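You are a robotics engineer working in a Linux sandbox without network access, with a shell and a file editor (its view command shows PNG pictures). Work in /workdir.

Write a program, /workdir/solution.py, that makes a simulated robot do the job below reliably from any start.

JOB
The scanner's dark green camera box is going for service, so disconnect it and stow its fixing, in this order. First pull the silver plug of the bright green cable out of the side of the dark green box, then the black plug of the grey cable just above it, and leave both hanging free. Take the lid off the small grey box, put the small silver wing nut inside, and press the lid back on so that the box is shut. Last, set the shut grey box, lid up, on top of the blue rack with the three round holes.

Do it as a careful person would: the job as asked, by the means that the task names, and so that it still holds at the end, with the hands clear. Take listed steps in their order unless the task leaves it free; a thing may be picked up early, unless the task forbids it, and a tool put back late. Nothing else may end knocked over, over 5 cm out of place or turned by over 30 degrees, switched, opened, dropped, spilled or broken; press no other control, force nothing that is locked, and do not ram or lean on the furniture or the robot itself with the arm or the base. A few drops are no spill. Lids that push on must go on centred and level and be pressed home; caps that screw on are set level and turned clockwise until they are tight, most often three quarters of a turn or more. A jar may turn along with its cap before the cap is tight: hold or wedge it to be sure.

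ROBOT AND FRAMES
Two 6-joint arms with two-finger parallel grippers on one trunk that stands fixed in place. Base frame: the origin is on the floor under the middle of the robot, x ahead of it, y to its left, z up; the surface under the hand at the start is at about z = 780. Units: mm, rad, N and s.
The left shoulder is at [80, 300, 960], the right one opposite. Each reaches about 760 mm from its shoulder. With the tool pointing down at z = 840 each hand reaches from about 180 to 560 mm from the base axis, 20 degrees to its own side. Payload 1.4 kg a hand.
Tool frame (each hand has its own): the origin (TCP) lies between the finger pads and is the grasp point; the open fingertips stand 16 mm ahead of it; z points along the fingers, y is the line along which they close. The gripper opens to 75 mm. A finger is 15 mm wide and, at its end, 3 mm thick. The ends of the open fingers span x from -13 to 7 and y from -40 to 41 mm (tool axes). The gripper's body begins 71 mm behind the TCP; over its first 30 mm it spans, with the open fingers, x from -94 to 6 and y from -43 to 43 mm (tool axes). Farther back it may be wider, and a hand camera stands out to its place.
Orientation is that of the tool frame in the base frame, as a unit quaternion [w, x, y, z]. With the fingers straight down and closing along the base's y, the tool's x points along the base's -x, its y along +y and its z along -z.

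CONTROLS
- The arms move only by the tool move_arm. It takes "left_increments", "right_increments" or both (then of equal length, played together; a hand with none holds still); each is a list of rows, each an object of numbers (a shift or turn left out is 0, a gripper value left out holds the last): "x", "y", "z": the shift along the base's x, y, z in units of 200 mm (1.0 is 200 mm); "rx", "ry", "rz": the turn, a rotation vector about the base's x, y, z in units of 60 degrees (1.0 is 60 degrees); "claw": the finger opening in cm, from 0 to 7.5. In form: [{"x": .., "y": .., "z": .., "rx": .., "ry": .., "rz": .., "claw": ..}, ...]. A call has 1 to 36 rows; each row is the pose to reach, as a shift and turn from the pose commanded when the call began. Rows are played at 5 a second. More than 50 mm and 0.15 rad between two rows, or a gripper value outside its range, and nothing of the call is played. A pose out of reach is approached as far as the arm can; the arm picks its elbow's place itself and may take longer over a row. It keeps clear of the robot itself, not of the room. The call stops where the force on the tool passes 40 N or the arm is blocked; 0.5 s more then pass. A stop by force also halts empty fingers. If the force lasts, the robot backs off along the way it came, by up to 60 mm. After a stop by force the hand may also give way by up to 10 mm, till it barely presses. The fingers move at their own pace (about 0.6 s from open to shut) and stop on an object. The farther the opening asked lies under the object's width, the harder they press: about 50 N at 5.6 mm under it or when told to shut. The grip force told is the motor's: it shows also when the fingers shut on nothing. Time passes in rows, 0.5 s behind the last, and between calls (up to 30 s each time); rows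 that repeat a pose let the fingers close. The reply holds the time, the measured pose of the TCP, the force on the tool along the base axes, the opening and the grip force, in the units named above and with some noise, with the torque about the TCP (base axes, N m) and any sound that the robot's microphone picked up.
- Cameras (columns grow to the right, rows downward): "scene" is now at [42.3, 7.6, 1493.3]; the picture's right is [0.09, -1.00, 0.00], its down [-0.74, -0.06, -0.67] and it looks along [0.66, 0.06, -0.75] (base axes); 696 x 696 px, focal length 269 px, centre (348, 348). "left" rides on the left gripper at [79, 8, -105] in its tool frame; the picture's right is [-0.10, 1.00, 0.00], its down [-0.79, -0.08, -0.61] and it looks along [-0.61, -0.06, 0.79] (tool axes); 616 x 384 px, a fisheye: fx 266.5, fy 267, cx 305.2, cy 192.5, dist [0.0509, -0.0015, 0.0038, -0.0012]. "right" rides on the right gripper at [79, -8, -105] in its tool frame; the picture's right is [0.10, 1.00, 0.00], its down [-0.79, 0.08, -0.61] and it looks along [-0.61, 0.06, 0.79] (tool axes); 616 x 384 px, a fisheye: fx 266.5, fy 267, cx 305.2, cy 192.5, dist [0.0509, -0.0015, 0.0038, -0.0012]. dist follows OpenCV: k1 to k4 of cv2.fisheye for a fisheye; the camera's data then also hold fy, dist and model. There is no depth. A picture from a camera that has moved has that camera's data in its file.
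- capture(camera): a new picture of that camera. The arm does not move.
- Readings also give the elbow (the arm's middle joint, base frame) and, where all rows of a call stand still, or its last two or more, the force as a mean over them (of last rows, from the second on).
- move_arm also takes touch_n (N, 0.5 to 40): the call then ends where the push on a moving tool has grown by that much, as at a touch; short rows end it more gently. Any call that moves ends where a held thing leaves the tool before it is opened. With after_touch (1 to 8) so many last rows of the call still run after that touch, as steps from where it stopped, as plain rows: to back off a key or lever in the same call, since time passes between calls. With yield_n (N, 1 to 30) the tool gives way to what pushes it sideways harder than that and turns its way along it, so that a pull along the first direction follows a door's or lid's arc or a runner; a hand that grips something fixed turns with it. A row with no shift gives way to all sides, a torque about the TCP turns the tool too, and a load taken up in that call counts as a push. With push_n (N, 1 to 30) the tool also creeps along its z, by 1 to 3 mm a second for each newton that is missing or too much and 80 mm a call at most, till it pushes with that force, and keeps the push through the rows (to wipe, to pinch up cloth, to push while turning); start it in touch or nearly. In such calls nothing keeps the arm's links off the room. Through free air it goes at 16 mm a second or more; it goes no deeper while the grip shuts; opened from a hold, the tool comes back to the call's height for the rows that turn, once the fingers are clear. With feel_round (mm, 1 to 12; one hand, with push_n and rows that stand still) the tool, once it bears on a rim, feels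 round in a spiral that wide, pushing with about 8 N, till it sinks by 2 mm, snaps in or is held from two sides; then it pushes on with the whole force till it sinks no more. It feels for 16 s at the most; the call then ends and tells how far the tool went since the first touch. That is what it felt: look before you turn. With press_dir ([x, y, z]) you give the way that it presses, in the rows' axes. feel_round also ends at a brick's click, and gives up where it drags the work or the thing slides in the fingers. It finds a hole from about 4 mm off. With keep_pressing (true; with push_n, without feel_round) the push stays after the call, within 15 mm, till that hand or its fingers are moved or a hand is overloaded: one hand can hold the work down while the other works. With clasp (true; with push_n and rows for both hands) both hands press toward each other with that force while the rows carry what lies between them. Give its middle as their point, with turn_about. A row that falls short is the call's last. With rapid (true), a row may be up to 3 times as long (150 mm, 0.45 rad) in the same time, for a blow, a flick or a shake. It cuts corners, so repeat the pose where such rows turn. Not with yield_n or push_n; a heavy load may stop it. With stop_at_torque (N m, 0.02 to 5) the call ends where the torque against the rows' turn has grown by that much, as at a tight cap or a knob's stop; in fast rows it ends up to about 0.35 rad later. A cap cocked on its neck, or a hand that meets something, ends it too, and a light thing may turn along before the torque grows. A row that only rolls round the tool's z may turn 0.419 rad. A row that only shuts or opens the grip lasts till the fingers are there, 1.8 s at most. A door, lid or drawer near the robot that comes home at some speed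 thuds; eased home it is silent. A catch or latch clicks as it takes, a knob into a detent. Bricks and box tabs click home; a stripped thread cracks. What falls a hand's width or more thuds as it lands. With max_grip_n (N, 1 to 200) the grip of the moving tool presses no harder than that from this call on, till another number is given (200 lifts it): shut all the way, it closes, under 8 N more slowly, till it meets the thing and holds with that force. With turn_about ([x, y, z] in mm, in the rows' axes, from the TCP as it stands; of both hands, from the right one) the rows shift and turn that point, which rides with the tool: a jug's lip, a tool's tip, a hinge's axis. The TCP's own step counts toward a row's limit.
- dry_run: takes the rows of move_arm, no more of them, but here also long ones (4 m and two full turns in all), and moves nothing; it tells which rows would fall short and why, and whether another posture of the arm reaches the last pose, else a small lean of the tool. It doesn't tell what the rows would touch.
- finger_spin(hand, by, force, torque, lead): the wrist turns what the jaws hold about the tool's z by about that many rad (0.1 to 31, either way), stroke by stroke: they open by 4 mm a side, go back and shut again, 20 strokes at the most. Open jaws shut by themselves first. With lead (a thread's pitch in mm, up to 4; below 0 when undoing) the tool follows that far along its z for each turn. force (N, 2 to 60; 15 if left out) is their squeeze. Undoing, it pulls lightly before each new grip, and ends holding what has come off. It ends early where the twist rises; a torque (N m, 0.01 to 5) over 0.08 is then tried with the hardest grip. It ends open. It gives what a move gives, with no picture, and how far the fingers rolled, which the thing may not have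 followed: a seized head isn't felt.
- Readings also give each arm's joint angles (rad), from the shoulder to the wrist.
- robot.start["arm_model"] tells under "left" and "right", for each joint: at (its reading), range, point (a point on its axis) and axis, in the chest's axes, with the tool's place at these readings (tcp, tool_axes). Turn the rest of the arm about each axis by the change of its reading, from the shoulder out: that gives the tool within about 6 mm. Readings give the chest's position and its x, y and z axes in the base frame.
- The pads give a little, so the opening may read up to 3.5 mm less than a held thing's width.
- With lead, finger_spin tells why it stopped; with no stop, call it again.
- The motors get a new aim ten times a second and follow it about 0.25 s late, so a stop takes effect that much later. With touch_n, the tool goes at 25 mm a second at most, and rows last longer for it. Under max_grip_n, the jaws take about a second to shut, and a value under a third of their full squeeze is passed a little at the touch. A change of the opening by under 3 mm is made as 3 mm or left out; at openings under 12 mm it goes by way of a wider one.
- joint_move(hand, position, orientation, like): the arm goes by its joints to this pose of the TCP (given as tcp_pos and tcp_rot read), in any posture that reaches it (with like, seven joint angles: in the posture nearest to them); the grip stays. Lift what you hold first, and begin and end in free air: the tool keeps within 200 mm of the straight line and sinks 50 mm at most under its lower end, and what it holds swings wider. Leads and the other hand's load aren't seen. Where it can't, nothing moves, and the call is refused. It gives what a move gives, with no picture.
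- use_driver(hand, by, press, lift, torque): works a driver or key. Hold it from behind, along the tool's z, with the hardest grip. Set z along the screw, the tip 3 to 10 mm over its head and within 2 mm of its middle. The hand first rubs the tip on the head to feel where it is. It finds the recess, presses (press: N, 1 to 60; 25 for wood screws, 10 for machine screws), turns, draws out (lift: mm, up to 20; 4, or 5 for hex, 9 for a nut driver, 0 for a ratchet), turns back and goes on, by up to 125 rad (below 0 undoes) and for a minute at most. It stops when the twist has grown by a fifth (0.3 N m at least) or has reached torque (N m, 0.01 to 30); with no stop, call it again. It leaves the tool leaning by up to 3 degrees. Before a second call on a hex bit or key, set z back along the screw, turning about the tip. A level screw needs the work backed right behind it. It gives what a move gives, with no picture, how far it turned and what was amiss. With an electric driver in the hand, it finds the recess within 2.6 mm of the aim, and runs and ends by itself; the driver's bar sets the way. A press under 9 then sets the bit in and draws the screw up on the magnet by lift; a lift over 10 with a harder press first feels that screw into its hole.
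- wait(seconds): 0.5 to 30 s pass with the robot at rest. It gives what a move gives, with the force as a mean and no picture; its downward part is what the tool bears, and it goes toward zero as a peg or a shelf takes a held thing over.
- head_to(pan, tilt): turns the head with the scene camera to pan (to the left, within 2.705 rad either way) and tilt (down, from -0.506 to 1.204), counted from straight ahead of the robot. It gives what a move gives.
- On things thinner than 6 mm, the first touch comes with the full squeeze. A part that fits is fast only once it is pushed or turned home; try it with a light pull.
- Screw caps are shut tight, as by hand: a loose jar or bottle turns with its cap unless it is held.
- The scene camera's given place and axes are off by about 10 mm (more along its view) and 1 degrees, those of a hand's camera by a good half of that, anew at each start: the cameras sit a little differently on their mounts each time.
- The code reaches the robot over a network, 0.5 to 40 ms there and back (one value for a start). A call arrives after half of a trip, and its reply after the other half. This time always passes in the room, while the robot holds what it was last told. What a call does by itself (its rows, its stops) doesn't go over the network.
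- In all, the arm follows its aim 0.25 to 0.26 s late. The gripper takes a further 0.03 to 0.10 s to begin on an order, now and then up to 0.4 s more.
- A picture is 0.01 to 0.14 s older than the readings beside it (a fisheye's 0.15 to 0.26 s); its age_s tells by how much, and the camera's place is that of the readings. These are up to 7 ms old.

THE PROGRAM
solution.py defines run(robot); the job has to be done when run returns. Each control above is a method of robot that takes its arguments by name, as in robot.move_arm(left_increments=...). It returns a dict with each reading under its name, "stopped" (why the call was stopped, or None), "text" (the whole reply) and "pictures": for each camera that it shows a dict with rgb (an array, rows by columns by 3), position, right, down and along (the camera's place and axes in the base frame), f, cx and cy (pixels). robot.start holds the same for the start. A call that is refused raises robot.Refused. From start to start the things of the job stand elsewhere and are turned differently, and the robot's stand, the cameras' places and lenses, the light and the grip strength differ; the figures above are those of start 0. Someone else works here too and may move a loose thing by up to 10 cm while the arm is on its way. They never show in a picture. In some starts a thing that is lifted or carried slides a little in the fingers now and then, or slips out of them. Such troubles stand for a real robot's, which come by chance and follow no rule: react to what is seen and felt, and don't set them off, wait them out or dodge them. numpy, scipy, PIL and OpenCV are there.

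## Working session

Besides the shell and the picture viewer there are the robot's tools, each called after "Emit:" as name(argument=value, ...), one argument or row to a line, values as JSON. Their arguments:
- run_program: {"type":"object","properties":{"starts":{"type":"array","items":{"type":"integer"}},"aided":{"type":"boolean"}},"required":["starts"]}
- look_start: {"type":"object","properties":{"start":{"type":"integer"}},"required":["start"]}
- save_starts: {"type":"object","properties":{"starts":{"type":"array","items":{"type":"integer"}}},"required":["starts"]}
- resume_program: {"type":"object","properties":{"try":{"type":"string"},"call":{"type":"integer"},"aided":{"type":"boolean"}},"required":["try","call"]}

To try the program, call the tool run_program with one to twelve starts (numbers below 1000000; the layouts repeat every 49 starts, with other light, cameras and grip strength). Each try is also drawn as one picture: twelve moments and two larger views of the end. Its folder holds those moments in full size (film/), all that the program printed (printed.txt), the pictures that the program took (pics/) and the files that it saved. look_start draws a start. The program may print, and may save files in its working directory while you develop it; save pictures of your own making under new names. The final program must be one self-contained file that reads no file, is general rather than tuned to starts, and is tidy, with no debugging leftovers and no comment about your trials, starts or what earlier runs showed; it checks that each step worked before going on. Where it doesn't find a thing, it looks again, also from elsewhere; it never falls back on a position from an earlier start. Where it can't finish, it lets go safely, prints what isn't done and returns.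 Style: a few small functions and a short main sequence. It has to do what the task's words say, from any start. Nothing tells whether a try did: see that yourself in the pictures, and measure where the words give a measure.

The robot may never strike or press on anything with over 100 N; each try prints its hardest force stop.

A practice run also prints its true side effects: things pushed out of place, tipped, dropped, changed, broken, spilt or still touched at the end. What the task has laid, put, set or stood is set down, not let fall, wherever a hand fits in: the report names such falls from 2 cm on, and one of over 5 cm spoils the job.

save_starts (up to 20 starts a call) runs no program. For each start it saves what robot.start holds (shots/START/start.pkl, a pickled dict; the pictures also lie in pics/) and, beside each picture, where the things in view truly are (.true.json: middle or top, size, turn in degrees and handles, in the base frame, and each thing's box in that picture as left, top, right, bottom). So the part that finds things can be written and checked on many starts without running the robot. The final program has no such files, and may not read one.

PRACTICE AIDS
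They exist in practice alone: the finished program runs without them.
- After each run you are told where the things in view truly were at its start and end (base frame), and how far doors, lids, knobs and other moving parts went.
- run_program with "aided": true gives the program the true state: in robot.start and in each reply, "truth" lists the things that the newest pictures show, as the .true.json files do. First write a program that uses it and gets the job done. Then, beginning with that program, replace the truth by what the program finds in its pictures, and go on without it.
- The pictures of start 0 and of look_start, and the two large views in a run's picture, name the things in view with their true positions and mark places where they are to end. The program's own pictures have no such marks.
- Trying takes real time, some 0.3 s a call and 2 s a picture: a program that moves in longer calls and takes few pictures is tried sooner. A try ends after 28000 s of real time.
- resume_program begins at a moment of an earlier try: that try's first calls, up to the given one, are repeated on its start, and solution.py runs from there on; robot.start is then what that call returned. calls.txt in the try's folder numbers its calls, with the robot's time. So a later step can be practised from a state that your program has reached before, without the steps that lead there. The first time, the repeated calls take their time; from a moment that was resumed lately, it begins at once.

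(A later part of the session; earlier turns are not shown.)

```bash
cd /workdir; cat src/a_base.py src/b_arm.py src/c_vision.py
```

```text
"""Unplugs the scanner's camera box, shuts the wing nut in the grey box and sets that on the rack.

Lengths are in mm, forces in N and angles in degrees (joint angles in rad). Poses are 4 x 4
matrices in the base frame.
"""
import itertools
from contextlib import suppress

import cv2
import numpy as np
from numpy.linalg import inv, norm
from scipy.ndimage import map_coordinates
from scipy.optimize import least_squares
from scipy.spatial import cKDTree
from scipy.spatial.transform import Rotation

UP = np.array([0.0, 0.0, 1.0])
TABLE = 780.0


class Failed(Exception):
    """A step did not have its effect."""


# ---------------------------------------------------------------- geometry

def turn(x=0.0, y=0.0, z=0.0):
    return cv2.Rodrigues(np.radians([x, y, z]).astype(float))[0]


def frame(position=(0, 0, 0), rotation=np.eye(3)):
    pose = np.eye(4)
    pose[:3, 3], pose[:3, :3] = position, rotation
    return pose


def place(pose, points):
    return np.asarray(points, float) @ pose[:3, :3].T + pose[:3, 3]


def shifted(pose, shift):
    return frame(shift) @ pose


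def raised(pose, height):
    return shifted(pose, UP * height)


def unit(vectors):
    return vectors / (norm(vectors, axis=-1, keepdims=True) + 1e-12)


def bearing(vector):
    return np.degrees(np.arctan2(vector[1], vector[0]))


def upright(pose, level):
    return frame([*pose[:2, 3], level], turn(z=bearing(pose[:3, 0])))


def change(start, end):
    """Shift and rotation vector from one pose to another."""
    twist = np.degrees(cv2.Rodrigues(end[:3, :3] @ start[:3, :3].T)[0][:, 0])
    return end[:3, 3] - start[:3, 3], twist


def pointing(yaw, lean, roll=0.0):
    """Tool orientation: lean 0 points down, lean 90 points level along yaw."""
    return turn(z=yaw) @ turn(y=180 - lean) @ turn(z=roll)


def block(x, y, z, radius=0):
    """Corner points of a block given by its three ranges; its upright edges may be rounded."""
    arc = np.radians(np.arange(0, 91, 22.5))
    return np.array([[x[i] + (1 - 2 * i) * radius * (1 - np.cos(a)), y[j] + (1 - 2 * j) * radius * (1 - np.sin(a)), level]
                     for i, j, a, level in itertools.product((0, 1), (0, 1), arc, z)])


def lattice(*ranges, step=12):
    """Points that fill a block."""
    return np.array(list(itertools.product(*(np.linspace(a, b, int(np.ceil((b - a) / step)) + 1) for a, b in ranges))))


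# ---------------------------------------------------------------- arms

class Arm:
    JOINTS = [0, 1, 3, 4, 5, 6]
    FRICTION = np.array([0.003, 0.010, 0.007, 0.006, 0.005, 0.003])   # rad a joint trails its aim
    STIFFNESS = np.array([80, 80, 80, 10, 10, 10]) * 1000.0           # N mm per rad
    LONGEST = 529                                                     # from the shoulder to the wrist

    def __init__(self, robot, side):
        self.robot, self.side = robot, side
        model, chest = robot.start["arm_model"][side], np.array(robot.start["chest position"])
        self.rest, self.limits, points, axes = (
            np.array(model[key])[self.JOINTS] for key in ("at", "range", "point", "axis"))
        self.points, self.axes = points + chest, unit(axes)
        self.home = frame(model["tcp"] + chest, Rotation.from_matrix(np.transpose(model["tool_axes"])).as_matrix())
        self.wrist = place(inv(self.home), self.points[3])
        self.heading, self.reply, self.heard = np.zeros(6), robot.start, ""
        self.forget()
        self.aim, self.wanted = self.told, self.angles

    def forget(self, doubt=12):
        """Drops what was learnt: how far the tool and the joints truly lie from their readings and their aims."""
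        self.sag, self.doubt = np.zeros(6), doubt
        self.assume(np.zeros(3), np.zeros(6))

    def assume(self, offset, bias):
        self.offset, self.bias = offset, bias
        self.read(self.reply)

    def read(self, reply):
        angles = np.array(reply[self.side + "_joint angles"])[self.JOINTS]
        self.told, self.angles = self.forward(angles)[0], angles + self.bias
        self.pose = shifted(self.forward(self.angles)[0], self.offset)
        self.width, self.reply = reply[self.side + "_grip_width"], reply
        self.heard += str(reply.get("heard", ""))

    def correct(self, truly):
        """Takes in where the tool truly is; an error in its orientation is put down to the wrist's joints."""
        for _ in range(3):
            shift, twist = change(self.pose, truly)
            wrist = np.linalg.solve(self.forward(self.angles)[1][3:, 3:], np.radians(twist))
            self.assume(self.offset + shift, self.bias + np.r_[0, 0, 0, wrist])

    def forward(self, angles):
        """Tool pose and Jacobian at the given joint angles."""
        link, points, axes = np.eye(4), [], []
        for point, axis, angle in zip(self.points, self.axes, np.degrees(angles - self.rest)):
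            points.append(place(link, point))
            axes.append(link[:3, :3] @ axis)
            rotation = turn(*axis * angle)
            link = link @ frame(point - rotation @ point, rotation)
        pose = link @ self.home
        return pose, np.hstack([np.cross(axes, pose[:3, 3] - points), axes]).T

    def solve(self, goal, slack=1.0):
        """Joint angles for a tool pose, or None if it is out of reach by more than the slack."""
        angles, scale = self.rest.copy(), np.repeat([1 / 300, 1], 3)
        angles[0] = np.radians(self.yaw_to(goal[:3, 3])) * self.axes[0, 2]
        for _ in range(25):
            pose, jacobian = self.forward(angles)
            shift, twist = change(pose, goal)
            error, jacobian = np.r_[shift - self.offset, np.radians(twist)] * scale, jacobian * scale[:, None]
            if norm(error) < 3e-4:
                return angles
            step = np.linalg.solve(jacobian.T @ jacobian + 1e-3 * np.eye(6), jacobian.T @ error)
            angles = np.clip(angles + step * min(1, 0.5 / abs(step).max()), *(self.limits + [0.02, -0.02]).T)
        return angles if 300 * norm(error) < slack else None

    def stretch(self, pose):
        return norm(place(pose, self.wrist) - self.offset - [*self.points[0, :2], self.points[1, 2]])

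    def strain(self, pose):
        """A cost that grows as the arm is stretched or cramped and as the wrist is bent aside."""
        stretch, aside = self.stretch(pose), np.cross(UP, self.outward(pose)) @ pose[:3, [0, 2]]
        if stretch > self.LONGEST:
            return np.inf
        return 100 / max(min(self.LONGEST + 5 - stretch, stretch - 170), 2) + max(stretch - 495, 0) / 3 + 5 * aside @ aside

    def reaches(self, pose):
        """Whether the arm gets to a pose with its elbow bent and with the hand clear of its shoulder and of the robot's stand."""
        points = place(pose, OPEN_HAND) - self.offset
        clear = norm(points[:, :2] - self.points[0, :2], axis=1).min() > 100 and not (points[:, [0, 2]] < [195, 835]).all(1).any()
        return clear and self.stretch(pose) < self.LONGEST and self.solve(pose) is not None

    def within_reach(self, pose):
        """The pose, moved toward or away from the shoulder as far as the arm's reach demands."""
        for distance in sorted(range(-300, 200, 5), key=abs):
            if self.reaches(shifted(pose, self.outward(pose) * distance)):
                return shifted(pose, self.outward(pose) * distance)
        raise Failed(f"a pose is out of the {self.side} arm's reach")

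    def outward(self, pose):
        return turn(z=self.yaw_to(pose[:3, 3]))[:, 0]

    def distance_to(self, pose):
        return norm(pose[:2, 3] - self.points[0, :2])

    def yaw_to(self, point):
        return bearing(point[:2] - self.points[0, :2])

    def swung(self, yaw):
        """The motion of turning the whole arm about its shoulder."""
        return frame(self.points[0], turn(z=yaw)) @ frame(-self.points[0])

    def between(self, start, end, part):
        """The pose at a part of the way from one to another, on an arc round the shoulder."""
        swing = self.yaw_to(end[:3, 3]) - self.yaw_to(start[:3, 3])
        shift, twist = change(start, self.swung(-swing) @ end)
        return self.swung(swing * part) @ frame(start[:3, 3] + shift * part, turn(*twist * part) @ start[:3, :3])

    def command(self, angles):
        return self.forward(angles - self.bias + self.heading * self.FRICTION + self.sag)[0]

    def aim_for(self, goal, force=(0, 0, 0), at=None):
        """The command that brings the tool to a pose against friction and exerts a force there or at a point."""
        excess = max(self.stretch(goal) - self.LONGEST - 3, 0)
        angles = self.solve(shifted(goal, -self.outward(goal) * excess), 12)
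        if angles is None or excess > 12:
            raise Failed(f"a pose is out of the {self.side} arm's reach")
        torque = np.zeros(3) if at is None else np.cross(at - goal[:3, 3], force)
        self.wanted = angles + self.forward(angles)[1].T @ np.r_[force, torque] / self.STIFFNESS
        self.heading = np.where(abs(self.wanted - self.angles) > 0.0015, np.sign(self.wanted - self.angles), self.heading)
        return self.command(self.wanted)

    def move(self, goal, step=40, force=(0, 0, 0)):
        play({self: self.aim_for(goal, force)}, step)

    def reach(self, goal, step=40, within=3.0):
        """Goes to a pose in free air and corrects until the readings agree with it."""
        for _ in range(5):
            self.move(goal, step)
            self.sag = np.clip(self.sag + 0.5 * (self.wanted - self.angles), -0.04, 0.04)
            shift, twist = change(self.pose, goal)
            if max(norm(shift), norm(twist)) < within:
                return

    def lower(self, goal, beyond=5):
        """Comes straight down to a pose, aiming a little beyond it so as to touch."""
        self.reach(raised(goal, 10), 8, 1.5)
        self.move(raised(goal, -beyond), 4)

    def fold(self, yaw):
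        """Draws the hand in above the table and turns the arm to a yaw."""
        for angle in (self.yaw_to(self.pose[:3, 3]), yaw):
            self.move(self.swung(angle) @ frame([*self.points[0, :2] + [290, 0], 1000], pointing(0, 30)))

    def grip(self, opening):
        play({self: self.aim}, claw=opening / 10)
        return self.width


def play(aims, step=40, **claw):
    """Moves one or both arms to new aims, by about a step in each row."""
    paces = [change(arm.between(arm.aim, aim, part), arm.between(arm.aim, aim, part + 0.1))
             for arm, aim in aims.items() for part in (0, 0.9)]
    count = int(10 * max(max(norm(shift) / step, norm(twist) / min(7, step / 2)) for shift, twist in paces)) + 1
    ways = {arm: [arm.between(arm.aim, aim, row / count) for row in range(1, count + 1)] for arm, aim in aims.items()}
    for first in range(0, count, 36):
        rows = {}
        for arm, way in ways.items():
            steps = [np.concatenate(change(arm.aim, pose)) / np.repeat([200, 60], 3) for pose in way[first:first + 36]]
            rows[arm.side + "_increments"] = [dict(zip(("x", "y", "z", "rx", "ry", "rz"), row.tolist()), **claw) for row in steps]
        reply = arm.robot.move_arm(**rows)
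        short, missed = any("out of reach" in key for key in reply), 0
        for arm, way in ways.items():
            arm.read(reply)
            last = way[:first + 36][-1]
            arm.aim = arm.told if reply["stopped"] else arm.command(arm.angles) if short else last
            missed = max(missed, norm(change(arm.aim, last)[0]))
        if reply["stopped"] or missed > 20:
            raise Failed(f"a move ended early: {reply['stopped'] or 'it fell short'}")


# ---------------------------------------------------------------- pictures

class View:
    """A picture with its camera."""

    def __init__(self, picture, pose=None):
        axes = np.column_stack([picture[key] for key in ("right", "down", "along")])
        self.pose = frame(picture["position"], Rotation.from_matrix(axes).as_matrix()) if pose is None else pose
        self.focal = np.array([picture["f"], picture.get("fy", picture["f"])])
        self.centre = np.array([picture["cx"], picture["cy"]])
        self.angles = np.linspace(0, 1.5, 1500)
        self.radii = (self.angles * np.polyval([*picture["dist"][::-1], 1], self.angles ** 2)
                      if "dist" in picture else np.tan(self.angles))
        self.rgb = np.asarray(picture["rgb"], np.float32)
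        smooth = cv2.GaussianBlur(self.rgb, (0, 0), 0.8) + 5
        grey = smooth.mean(2)
        cast = np.median((smooth / grey[..., None])[grey > np.median(grey)], 0)
        red, green, blue = (smooth / cast).transpose(2, 0, 1)
        self.channels = {"tone": grey / (np.median(grey) + 15), "green": 3 * (green - red) / (green + red)}
        self.colours = {"green": (green > 1.15 * red) & (blue < 1.25 * green),
                        "blue": (green > 1.3 * red) & (blue > 1.3 * green) & (blue - green < 3.5 * (green - red)),
                        "red": red > 1.5 * green}

    def without(self, *bodies):
        """Blanks the pixels that some convex bodies cover, so that they carry no edges."""
        for channel in self.channels.values():
            channel[filled(channel.shape, map(self.project, bodies), 2)] = np.nan
        return self

    def project(self, points):
        local = place(inv(self.pose), points)
        aside = np.hypot(local[..., 0], local[..., 1]) + 1e-9
        radius = np.interp(np.arctan2(aside, local[..., 2]), self.angles, self.radii)
        return local[..., :2] * (radius / aside)[..., None] * self.focal + self.centre

    def rays(self, pixels):
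        flat = (np.asarray(pixels, float) - self.centre) / self.focal
        angle = np.interp(norm(flat, axis=-1, keepdims=True), self.radii, self.angles)
        return np.concatenate([unit(flat) * np.sin(angle), np.cos(angle)], -1) @ self.pose[:3, :3].T

    def hit(self, pixels, level):
        """Where the rays of the pixels meet a level plane."""
        rays, eye = self.rays(pixels), self.pose[:3, 3]
        return eye + rays * (level - eye[2]) / rays[..., 2:]

    def drawn(self, edges):
        """Pixels and inward normals of edge pieces."""
        ends = self.project(edges)
        along = unit(ends[..., 1, :] - ends[..., 0, :])
        return ends[..., 0, :], along[..., ::-1] * [1, -1]

    def contrast(self, channel, pixels, across):
        return sample(self.channels[channel], pixels + across) - sample(self.channels[channel], pixels - across)


def sample(image, pixels):
    return map_coordinates(image, [pixels[..., 1], pixels[..., 0]], order=1, cval=np.nan)


def filled(size, pixel_sets, margin=0):
    """Mask of the convex hulls of some sets of pixels."""
    mask = np.zeros(size, np.uint8)
    for pixels in pixel_sets:
        cv2.fillConvexPoly(mask, cv2.convexHull(np.round(pixels).astype(np.int32)), 1)
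    return cv2.dilate(mask, np.ones((2 * margin + 1,) * 2)) > 0


def solid(mask):
    """The mask without its thin parts."""
    return cv2.morphologyEx(np.uint8(mask), cv2.MORPH_OPEN, np.ones((5, 5)))


def blobs(mask, least):
    """Pixels of each patch of the mask with at least so many, largest first."""
    _, labels, stats, _ = cv2.connectedComponentsWithStats(np.uint8(mask))
    return [np.argwhere(labels == label)[:, ::-1] for label in 1 + np.argsort(-stats[1:, 4]) if stats[label, 4] >= least]


def pieces(corners, spacing):
    """Short edge pieces spread evenly along a chain of corners."""
    length = np.r_[0, np.cumsum(norm(np.diff(corners, axis=0), axis=1))]
    marks = np.arange(spacing / 2, length[-1] - 0.1, spacing)[:, None] + [0, 0.1]
    return np.stack([np.interp(marks, length, column) for column in np.transpose(corners)], -1)


class Shape:
    """Convex parts, front ones first, each brighter (1), darker (-1) or either (0) than what is around it."""

    def __init__(self, channel, spacing, *parts):
        self.channel, self.spacing, self.parts = channel, spacing, parts

    def edges(self, eye):
        side = unit(np.cross(eye, [0.3, 0.9, 0.1]))
        axes = np.column_stack([side, np.cross(side, unit(eye)), -unit(eye)])

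        def flat(points):
            local = (points - eye) @ axes
            return np.float32(local[:, :2] / local[:, 2:] * norm(eye))

        edges, signs, fronts = [], [], []
        for points, sign in self.parts:
            rim = points[cv2.convexHull(flat(points), clockwise=True, returnPoints=False)[:, 0]]
            part = pieces(np.vstack([rim, rim[:1]]), self.spacing)
            for piece, spot in zip(part, flat(part[:, 0]).tolist()):
                if all(cv2.pointPolygonTest(front, spot, True) < -1 for front in fronts):
                    edges.append(piece)
                    signs.append(sign)
            fronts.append(flat(rim))
        return np.array(edges), np.array(signs)


class Outline:
    """Open chains of corners with the dark side on their left."""
    channel = "tone"

    def __init__(self, chains):
        self.pieces = np.concatenate([pieces(chain, 2) for chain in chains])

    def edges(self, eye):
        return self.pieces, np.ones(len(self.pieces))


def nudged(pose, offset):
    return pose @ frame(offset[:3], turn(*offset[3:]))


def signed(contrast, signs):
    return np.nan_to_num(np.where(signs, contrast * signs, abs(contrast)))


def search(view, shape, guess, spread, random):
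    """Offset from the guess at which the shape's outline has most contrast, by narrowing random search."""
    offsets, leader = random.normal(size=(1200, 6)) * spread, np.zeros(6)
    for width in (6, 5, 4, 3, 3, 2, 2, 1.5, 1.5):
        edges, signs = shape.edges(place(inv(nudged(guess, leader)), view.pose[:3, 3]))
        rotations = Rotation.from_rotvec(offsets[:, 3:], degrees=True).as_matrix()
        moved = edges[::2] @ rotations.transpose(0, 2, 1)[:, None] + offsets[:, None, None, :3]
        pixels, inward = view.drawn(place(guess, moved))
        contrast = signed(view.contrast(shape.channel, pixels, inward * width), signs[::2])
        score = np.tanh(contrast / 0.15).mean(1) - 0.002 * ((offsets / spread) ** 2).sum(1)
        elite = offsets[np.argsort(-score)[:30]]
        leader = elite[0]
        offsets = np.vstack([elite, np.repeat(elite[:15], 20, 0) + random.multivariate_normal(
            np.zeros(6), np.cov(elite.T) / 3, 300)])
    return leader


def refine(view, shape, guess, spread, offset):
    """Draws a shape's outline onto the edges next to it."""
    for span in (4, 3, 2):
        edges, signs = shape.edges(place(inv(nudged(guess, offset)), view.pose[:3, 3]))
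        pixels, inward = view.drawn(place(nudged(guess, offset), edges))
        steps = np.arange(-span, span + 0.1, 0.25)[:, None]
        raw = view.contrast(shape.channel, pixels + steps[..., None] * inward, inward)
        contrast = signed(raw, signs)
        peaks = contrast[1:-1] * (contrast[1:-1] >= np.maximum(contrast[2:], contrast[:-2]))
        nearest = np.argmax(peaks * np.exp(-0.5 * (steps[1:-1] / span) ** 2), 0)
        weight = np.clip(peaks[nearest, np.arange(len(edges))] / 0.04 - 0.5, 0, 1)
        targets = pixels + steps[1:-1][nearest] * inward

        def misses(offset):
            return ((view.project(place(nudged(guess, offset), edges[:, 0])) - targets) * inward).sum(1)

        offset = least_squares(lambda x: np.r_[weight * np.arctan(misses(x) * 3 / span), x / spread],
                               offset, x_scale=spread, max_nfev=15).x
    matched = (abs(misses(offset)) < 1) & (weight > 0)
    return nudged(guess, offset), matched.sum() / max(np.isfinite(raw).all(0).sum(), len(edges) / 2)


def fit(view, shape, guess, spread):
    """Pose of a shape near a guess, and the share of its visible outline that lies on edges."""
    spread, random = np.array(spread, float), np.random.default_rng(0)
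    fits = [refine(view, shape, guess, spread, np.zeros(6))]
    while len(fits) < 5 and best(fits)[1] < 0.8:
        fits.append(refine(view, shape, guess, spread, search(view, shape, guess, spread, random)))
    return best(fits)


def best(fits):
    return max(fits, key=lambda found: found[1], default=(None, 0.0))
```

```bash
cd /workdir; cat src/d_shapes.py src/e_hand.py src/h_moves.py src/i_plugs.py
```

```text
# ---------------------------------------------------------------- what the things look like

class Thing:
    """A thing: the level of its frame on the table, the room it takes up, its outline from near and
    from afar, and the share of that outline that has to be seen."""

    def __init__(self, name, level, bulk, shape=None, distant=None, proof=0.48):
        self.name, self.level, self.bulk = name, level, np.vstack(bulk)
        self.shape, self.distant, self.proof = shape, distant or shape, proof


def slab(x, y, z, radius=0):
    """A part of the scanner's head, which is tipped back on its stand."""
    return block(x, z, y, radius)[:, [0, 2, 1]] @ HEAD_TIP.T


def disc(x, radius):
    return block((x - radius, x + radius), (-radius, radius), (0, 0), radius)


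def rim(margin):
    return block((-55 - margin, 55 + margin), (-37.5 - margin, 37.5 + margin), (0, 0), 8 + margin / 4)


# The scanner's frame sits in the silver plug, with x into the socket and z up.
HEAD_TIP = turn(y=1) @ turn(x=-11)
SCANNER = Shape("green", 6,
                (slab((58, 138), (-36.5, -36.5), (-67, 103), 7), -1),
                (np.vstack([slab((39, 233), (-31.5, 34), (-91, 126), 13), slab((44, 228), (-36.5, 34), (-86, 121), 8),
                            slab((263, 263), (-31.5, 34), (-51, 86))]), 1))
SCANNER_BULK = np.vstack([lattice((20, 265), (-37, 170), (-91, 130), step=20) @ HEAD_TIP.T,
                          lattice((30, 245), (20, 190), (-200, -91), step=20), lattice((85, 190), (60, 170), (-446, -200), step=20)])
# Where each plug is gripped, and the way from there to where its short cable lets it hang.
PLUGS = {"silver": (HEAD_TIP @ [-2, 0, 0], [-16, 20, -35]), "black": (HEAD_TIP @ [4, 0, 43], [-22, 20, -12])}

# The frames of the box and of its lid sit in the middle of the rim, with x along the handle.
RIM = TABLE + 45
PLATE = block((-57, 57), (-39.5, 39.5), (2.5, 2.5))
HANDLE = block((-4, 4), (5.3, 19.7), (-24.2, 24.2), 1.5)[:, [2, 0, 1]]
WALLS = block((-55, 55), (-37.5, 37.5), (-44.5, 0), 8)
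LID = Thing("lid", TABLE, [HANDLE[::5], lattice((-57, 57), (-40, 40), (0, 0))],
            Shape("tone", 3, (HANDLE, 0), (PLATE, 1)), Shape("tone", 3, (PLATE, 1)), proof=0.6)
SHUT_BOX = Thing("box", RIM, [LID.bulk, lattice((-55, 55), (-38, 38), (-45, -12))],
                 *(Shape("tone", 3, *lid.parts, (WALLS, 0)) for lid in (LID.shape, LID.distant)))
OPEN_BOX = Thing("open box", RIM, [pieces(np.array([[55, 38, z], [-55, 38, z], [-55, -38, z]]) * [side, side, 1], 6)[:, 0]
                                   for z in range(0, -45, -8) for side in (1, -1)],
                 *(Shape("tone", 3, (rim(inner), -1), (rim(outer), 1), (WALLS * [1, 1, 1.04], 0)) for inner, outer in ((-2.5, 0), (-4, 1))))
NUT = Thing("wing nut", TABLE, [lattice((-19, 19), (-6, 6), (0, 19))])

# The rack's frame sits in the middle of its top plate; the webs between the holes can bear the box.
SHELF = 46
RACK = Thing("rack", TABLE + SHELF, [lattice((-190, 190), (-67, 67), (-SHELF, 0)), *(lattice((x, x + 8), (-45, 45), (0, 55)) for x in (-190, 182))],
             Shape("green", 6, *((disc(x, 54), -1) for x in (-122, 0, 122)), (block((-189.5, 189.5), (-67, 67), (-1, 0)), 1)), proof=0.35)
WEBS = (-61, 61)

# Outlines of the left hand's open fingers as its camera sees them, in the tool frame.
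FINGERS = (np.array([[7.1, -61.7, -61.1], [7.8, -61, -55.2], [7.6, -55.9, -42.6], [7.6, -44.3, -15], [7.3, -39.2, 12.3],
                     [7.7, -36.6, 11.9], [2.6, -37.1, 13.3], [-4, -36.9, 12.6], [-18.8, -37.2, -4], [-40.5, -38.7, -28.6]]),
           np.array([[-46.3, 39.3, -32.5], [-18.4, 37.3, -1.2], [-4.8, 37.2, 13.4], [4.7, 37.4, 15], [7.7, 37.9, 11.9],
                     [7.5, 39.3, 11.9], [6.9, 45, -14.9], [6.6, 60.1, -52.8], [6.8, 60.1, -68.3]]))


# The gripper's body, the wrist and the camera.
PALM = np.vstack([lattice((-94, 6), (-60, 60), (-100, -71), step=30), lattice((-90, 0), (-40, 40), (-275, -125), step=40),
                  lattice((64, 94), (-23, 23), (-120, -90), step=25)])


def gripper(opening=75):
    """The room that a hand takes up."""
    outlines = [pieces(finger - [0, np.sign(finger[0, 1]) * (75 - opening) / 2, 0], 8)[:, 0] for finger in FINGERS]
    return np.vstack([PALM, *outlines])


OPEN_HAND = gripper()


# ---------------------------------------------------------------- hands

class Hand(Arm):
    """An arm with its load and its camera, whose place on the gripper is found from the open fingers in its picture."""

    def __init__(self, robot, side):
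        super().__init__(robot, side)
        self.sign = 1 if side == "left" else -1
        self.fingers = [finger[::self.sign] * [1, self.sign, 1] for finger in FINGERS]
        self.load, self.held = None, np.eye(4)
        picture = robot.start["pictures"][side]
        self.mount = inv(self.pose) @ View(picture).pose
        self.camera, self.certainty = self.mount, 0.0
        self.calibrate(picture)

    def calibrate(self, picture):
        fingers, certainty = fit(View(picture, self.mount), Outline(self.fingers), np.eye(4), (5, 5, 5, 0.5, 0.5, 0.5))
        if certainty > self.certainty:
            self.camera, self.certainty = inv(fingers) @ self.mount, certainty

    def look(self):
        """A new view, in which the fingers are blanked."""
        self.read(self.robot.wait(seconds=0.5))
        picture = self.robot.capture(camera=self.side)["pictures"][self.side]
        if self.width > 74.5 and self.certainty < 0.9:
            self.calibrate(picture)
        fingers = [finger - [0, np.sign(finger[0, 1]) * (75 - self.width) / 2, 0] for finger in self.fingers]
        return View(picture, self.pose @ self.camera).without(*(place(self.pose, finger) for finger in fingers))

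    def sight(self, thing, pose, shape=None):
        """Looks at a thing that should have the given pose, and learns from it where the hand truly is."""
        view = self.look()
        seen, quality = fit(view, shape or thing.shape, pose, np.repeat([1, 1 / 3], 3) * self.doubt)
        shift, twist = change(pose, seen)
        if quality < thing.proof or norm(shift) > 4.5 * self.doubt or norm(twist) > 1.2 * self.doubt:
            raise Failed(f"the {thing.name} is not where it was seen")
        self.correct(pose @ inv(seen) @ self.pose)
        self.doubt, view.pose = 8, self.pose @ self.camera
        return view

    def close_on(self, thing, held, widths):
        if not widths[0] < self.grip(0) < widths[1]:
            raise Failed(f"the fingers missed the {thing.name}")
        self.load, self.held = thing, held

    def lift(self):
        self.move(self.within_reach(raised(self.pose, 25)), 10)

    def check_load(self):
        if self.width < 1:
            raise Failed(f"the {self.load.name} slipped from the fingers")

    def look_past_lid(self):
        """Sees how the lid lies in the fingers now; gives the view with the lid blanked."""
        view = self.look()
        self.check_load()
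        seen, quality = fit(view, LID.shape, self.pose @ self.held, (3,) * 6)
        if quality > 0.55:
            self.held = inv(self.pose) @ seen
        return view.without(place(self.pose @ self.held, block((-59, 59), (-41.5, 41.5), (-2, 3))))

    def release(self, opening=75):
        """Eases off, opens the fingers and draws them out; near the table the hand then rises."""
        self.move(self.pose)
        self.grip(opening)
        self.load, back = None, self.pose @ frame([0, 0, -30])
        for pose in (back, raised(back, 40) if back[2, 3] < TABLE + 250 else back @ frame([0, 0, -30])):
            self.move(self.within_reach(pose), 12)


# ---------------------------------------------------------------- handling

def handle(yaw, lean):
    """The tool's pose on the lid's handle: at its ends for yaw 90 or 270, across it for 0 or 180."""
    return frame([0, 0, 13], pointing(yaw, lean)) @ frame([0, 0, -8.5])


def travel(scene, hand, goal):
    """Takes a hand and its load to a pose, no higher than it must to pass over the things on the way."""
    if scene.parked(hand):
        hand.fold(hand.yaw_to(goal[:3, 3]))
    room, goal = scene.room(hand.load), hand.within_reach(goal)
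    bulk = np.vstack([gripper(hand.width), place(hand.held, hand.load.bulk)]) if hand.load else gripper(hand.width)

    def ends(rise):
        level = max(hand.pose[2, 3], goal[2, 3]) + rise
        return [hand.within_reach(raised(pose, level - pose[2, 3] if hand.load else rise)) for pose in (hand.pose, goal)]

    def cost(rise):
        start, end = ends(rise)
        return rise / 3 + max(room.crowding(hand.between(start, end, part), bulk) for part in np.linspace(0, 1, 20))

    for pose in ends(min(range(0, 130, 15), key=cost)):
        hand.move(pose, 20 if hand.load else 40)
    hand.reach(goal, 20)


def take(scene, hand, thing, yaw, lean):
    """Grips the lid's handle."""
    pose = scene.poses[thing]
    travel(scene, hand, raised(pose @ handle(yaw, min(lean, 30)), 60))
    hand.sight(thing, pose)
    hand.reach(hand.within_reach(raised(pose @ handle(yaw, min(lean, 40)), 30)), 20)
    hand.sight(thing, pose)
    hand.reach(raised(pose @ handle(yaw, lean), 20), 20)
    hand.reach(pose @ handle(yaw, lean), 8)
    hand.close_on(thing, inv(hand.pose) @ pose, (44, 54) if yaw % 180 else (3, 14))


def stands_open(scene, hand):
    """Holds the lid above the box's place and looks whether the box stands there, open, or has come along."""
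    box = scene.box()
    hand.reach(hand.within_reach(raised(box @ inv(hand.held), 35)), 12)
    seen, quality = fit(hand.look_past_lid(), OPEN_BOX.shape, box, (10, 10, 4, 0.05, 0.05, 5))
    if quality > (0.5 if LID in scene.loose else 0.7):
        box = upright(seen, RIM)
        hand.correct(box @ inv(seen) @ hand.pose)
        hand.load, scene.poses = LID, {RACK: scene.poses[RACK], OPEN_BOX: box, LID: scene.poses.get(LID, box)}
        scene.loose.add(LID)
        return True
    return False


def set_down(scene, hand, pose):
    """Carries the load to a pose and lowers it until it bears."""
    travel(scene, hand, raised(pose @ inv(hand.held), 25))
    hand.check_load()
    hand.lower(pose @ inv(hand.held))
    scene.poses[hand.load] = pose


def let_go(scene):
    """After a mishap: empty hands draw back, and what is still held is put back where it was."""
    for hand in sorted(scene.hands, key=lambda hand: bool(hand.load)):
        if hand.load and hand.grip(0) > 1:
            set_down(scene, hand, scene.poses[hand.load])
        if not scene.parked(hand):
            hand.release(min(hand.width + 25, 75))
        hand.forget()
        scene.park(hand)


# ---------------------------------------------------------------- the plugs

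def see_scanner(scene):
    views = itertools.chain([View(scene.robot.start["pictures"]["scene"])], (scene.look(pan, 0.6) for pan in (0, 45, -45)))
    scene.scanner = next((pose for pose in map(find_scanner, views) if pose is not None), None)
    if scene.scanner is None:
        raise Failed("the camera box is not to be seen")


def unplug(scene, name):
    """Pulls a plug straight out of its socket and lets it go where its cable hangs slack."""
    (spot, slack), scanner = PLUGS[name], scene.scanner
    hand = scene.nearest(scanner)
    grasps = [frame(spot, turn(x=tip) @ pointing(48, 90, -90)) for tip in (-11, 0, 12)]
    grasp = next((grasp for grasp in grasps if hand.solve(scanner @ grasp @ frame([0, 0, 25])) is not None), grasps[-1])
    if hand.pose[2, 3] < 1100:
        hand.fold(hand.yaw_to(place(scanner, [-10, -125, 0])))
    for standoff, spread in (([-10, -125, 0], 12), ([-32, -36, 7], 5)):
        hand.reach(scanner @ shifted(grasp, standoff))
        scanner, quality = fit(hand.look(), SCANNER, scanner, (spread,) * 3 + (spread / 4,) * 3)
        if quality < 0.45:
            raise Failed("the hand does not see the camera box")
    hand.grip(38)
    hand.reach(scanner @ grasp, 10)
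    gripped, start, out = hand.grip(0) > 10, hand.pose, -scanner[:3, 0]
    freed = not gripped and name in scene.loose
    if gripped:
        scene.loose.add(name)
        for pull in range(0, 28, 3):
            hand.move(shifted(start, out * 18), 4, out * pull)
            if change(start, hand.pose)[0] @ out > 12:
                hand.move(shifted(start, scanner[:3, :3] @ slack), 10)
                freed = hand.width > 10 and norm(np.cross(change(start, hand.pose)[0], out)) > 12
                break
    hand.release(38)
    if not freed:
        raise Failed("the plug did not come out")
```

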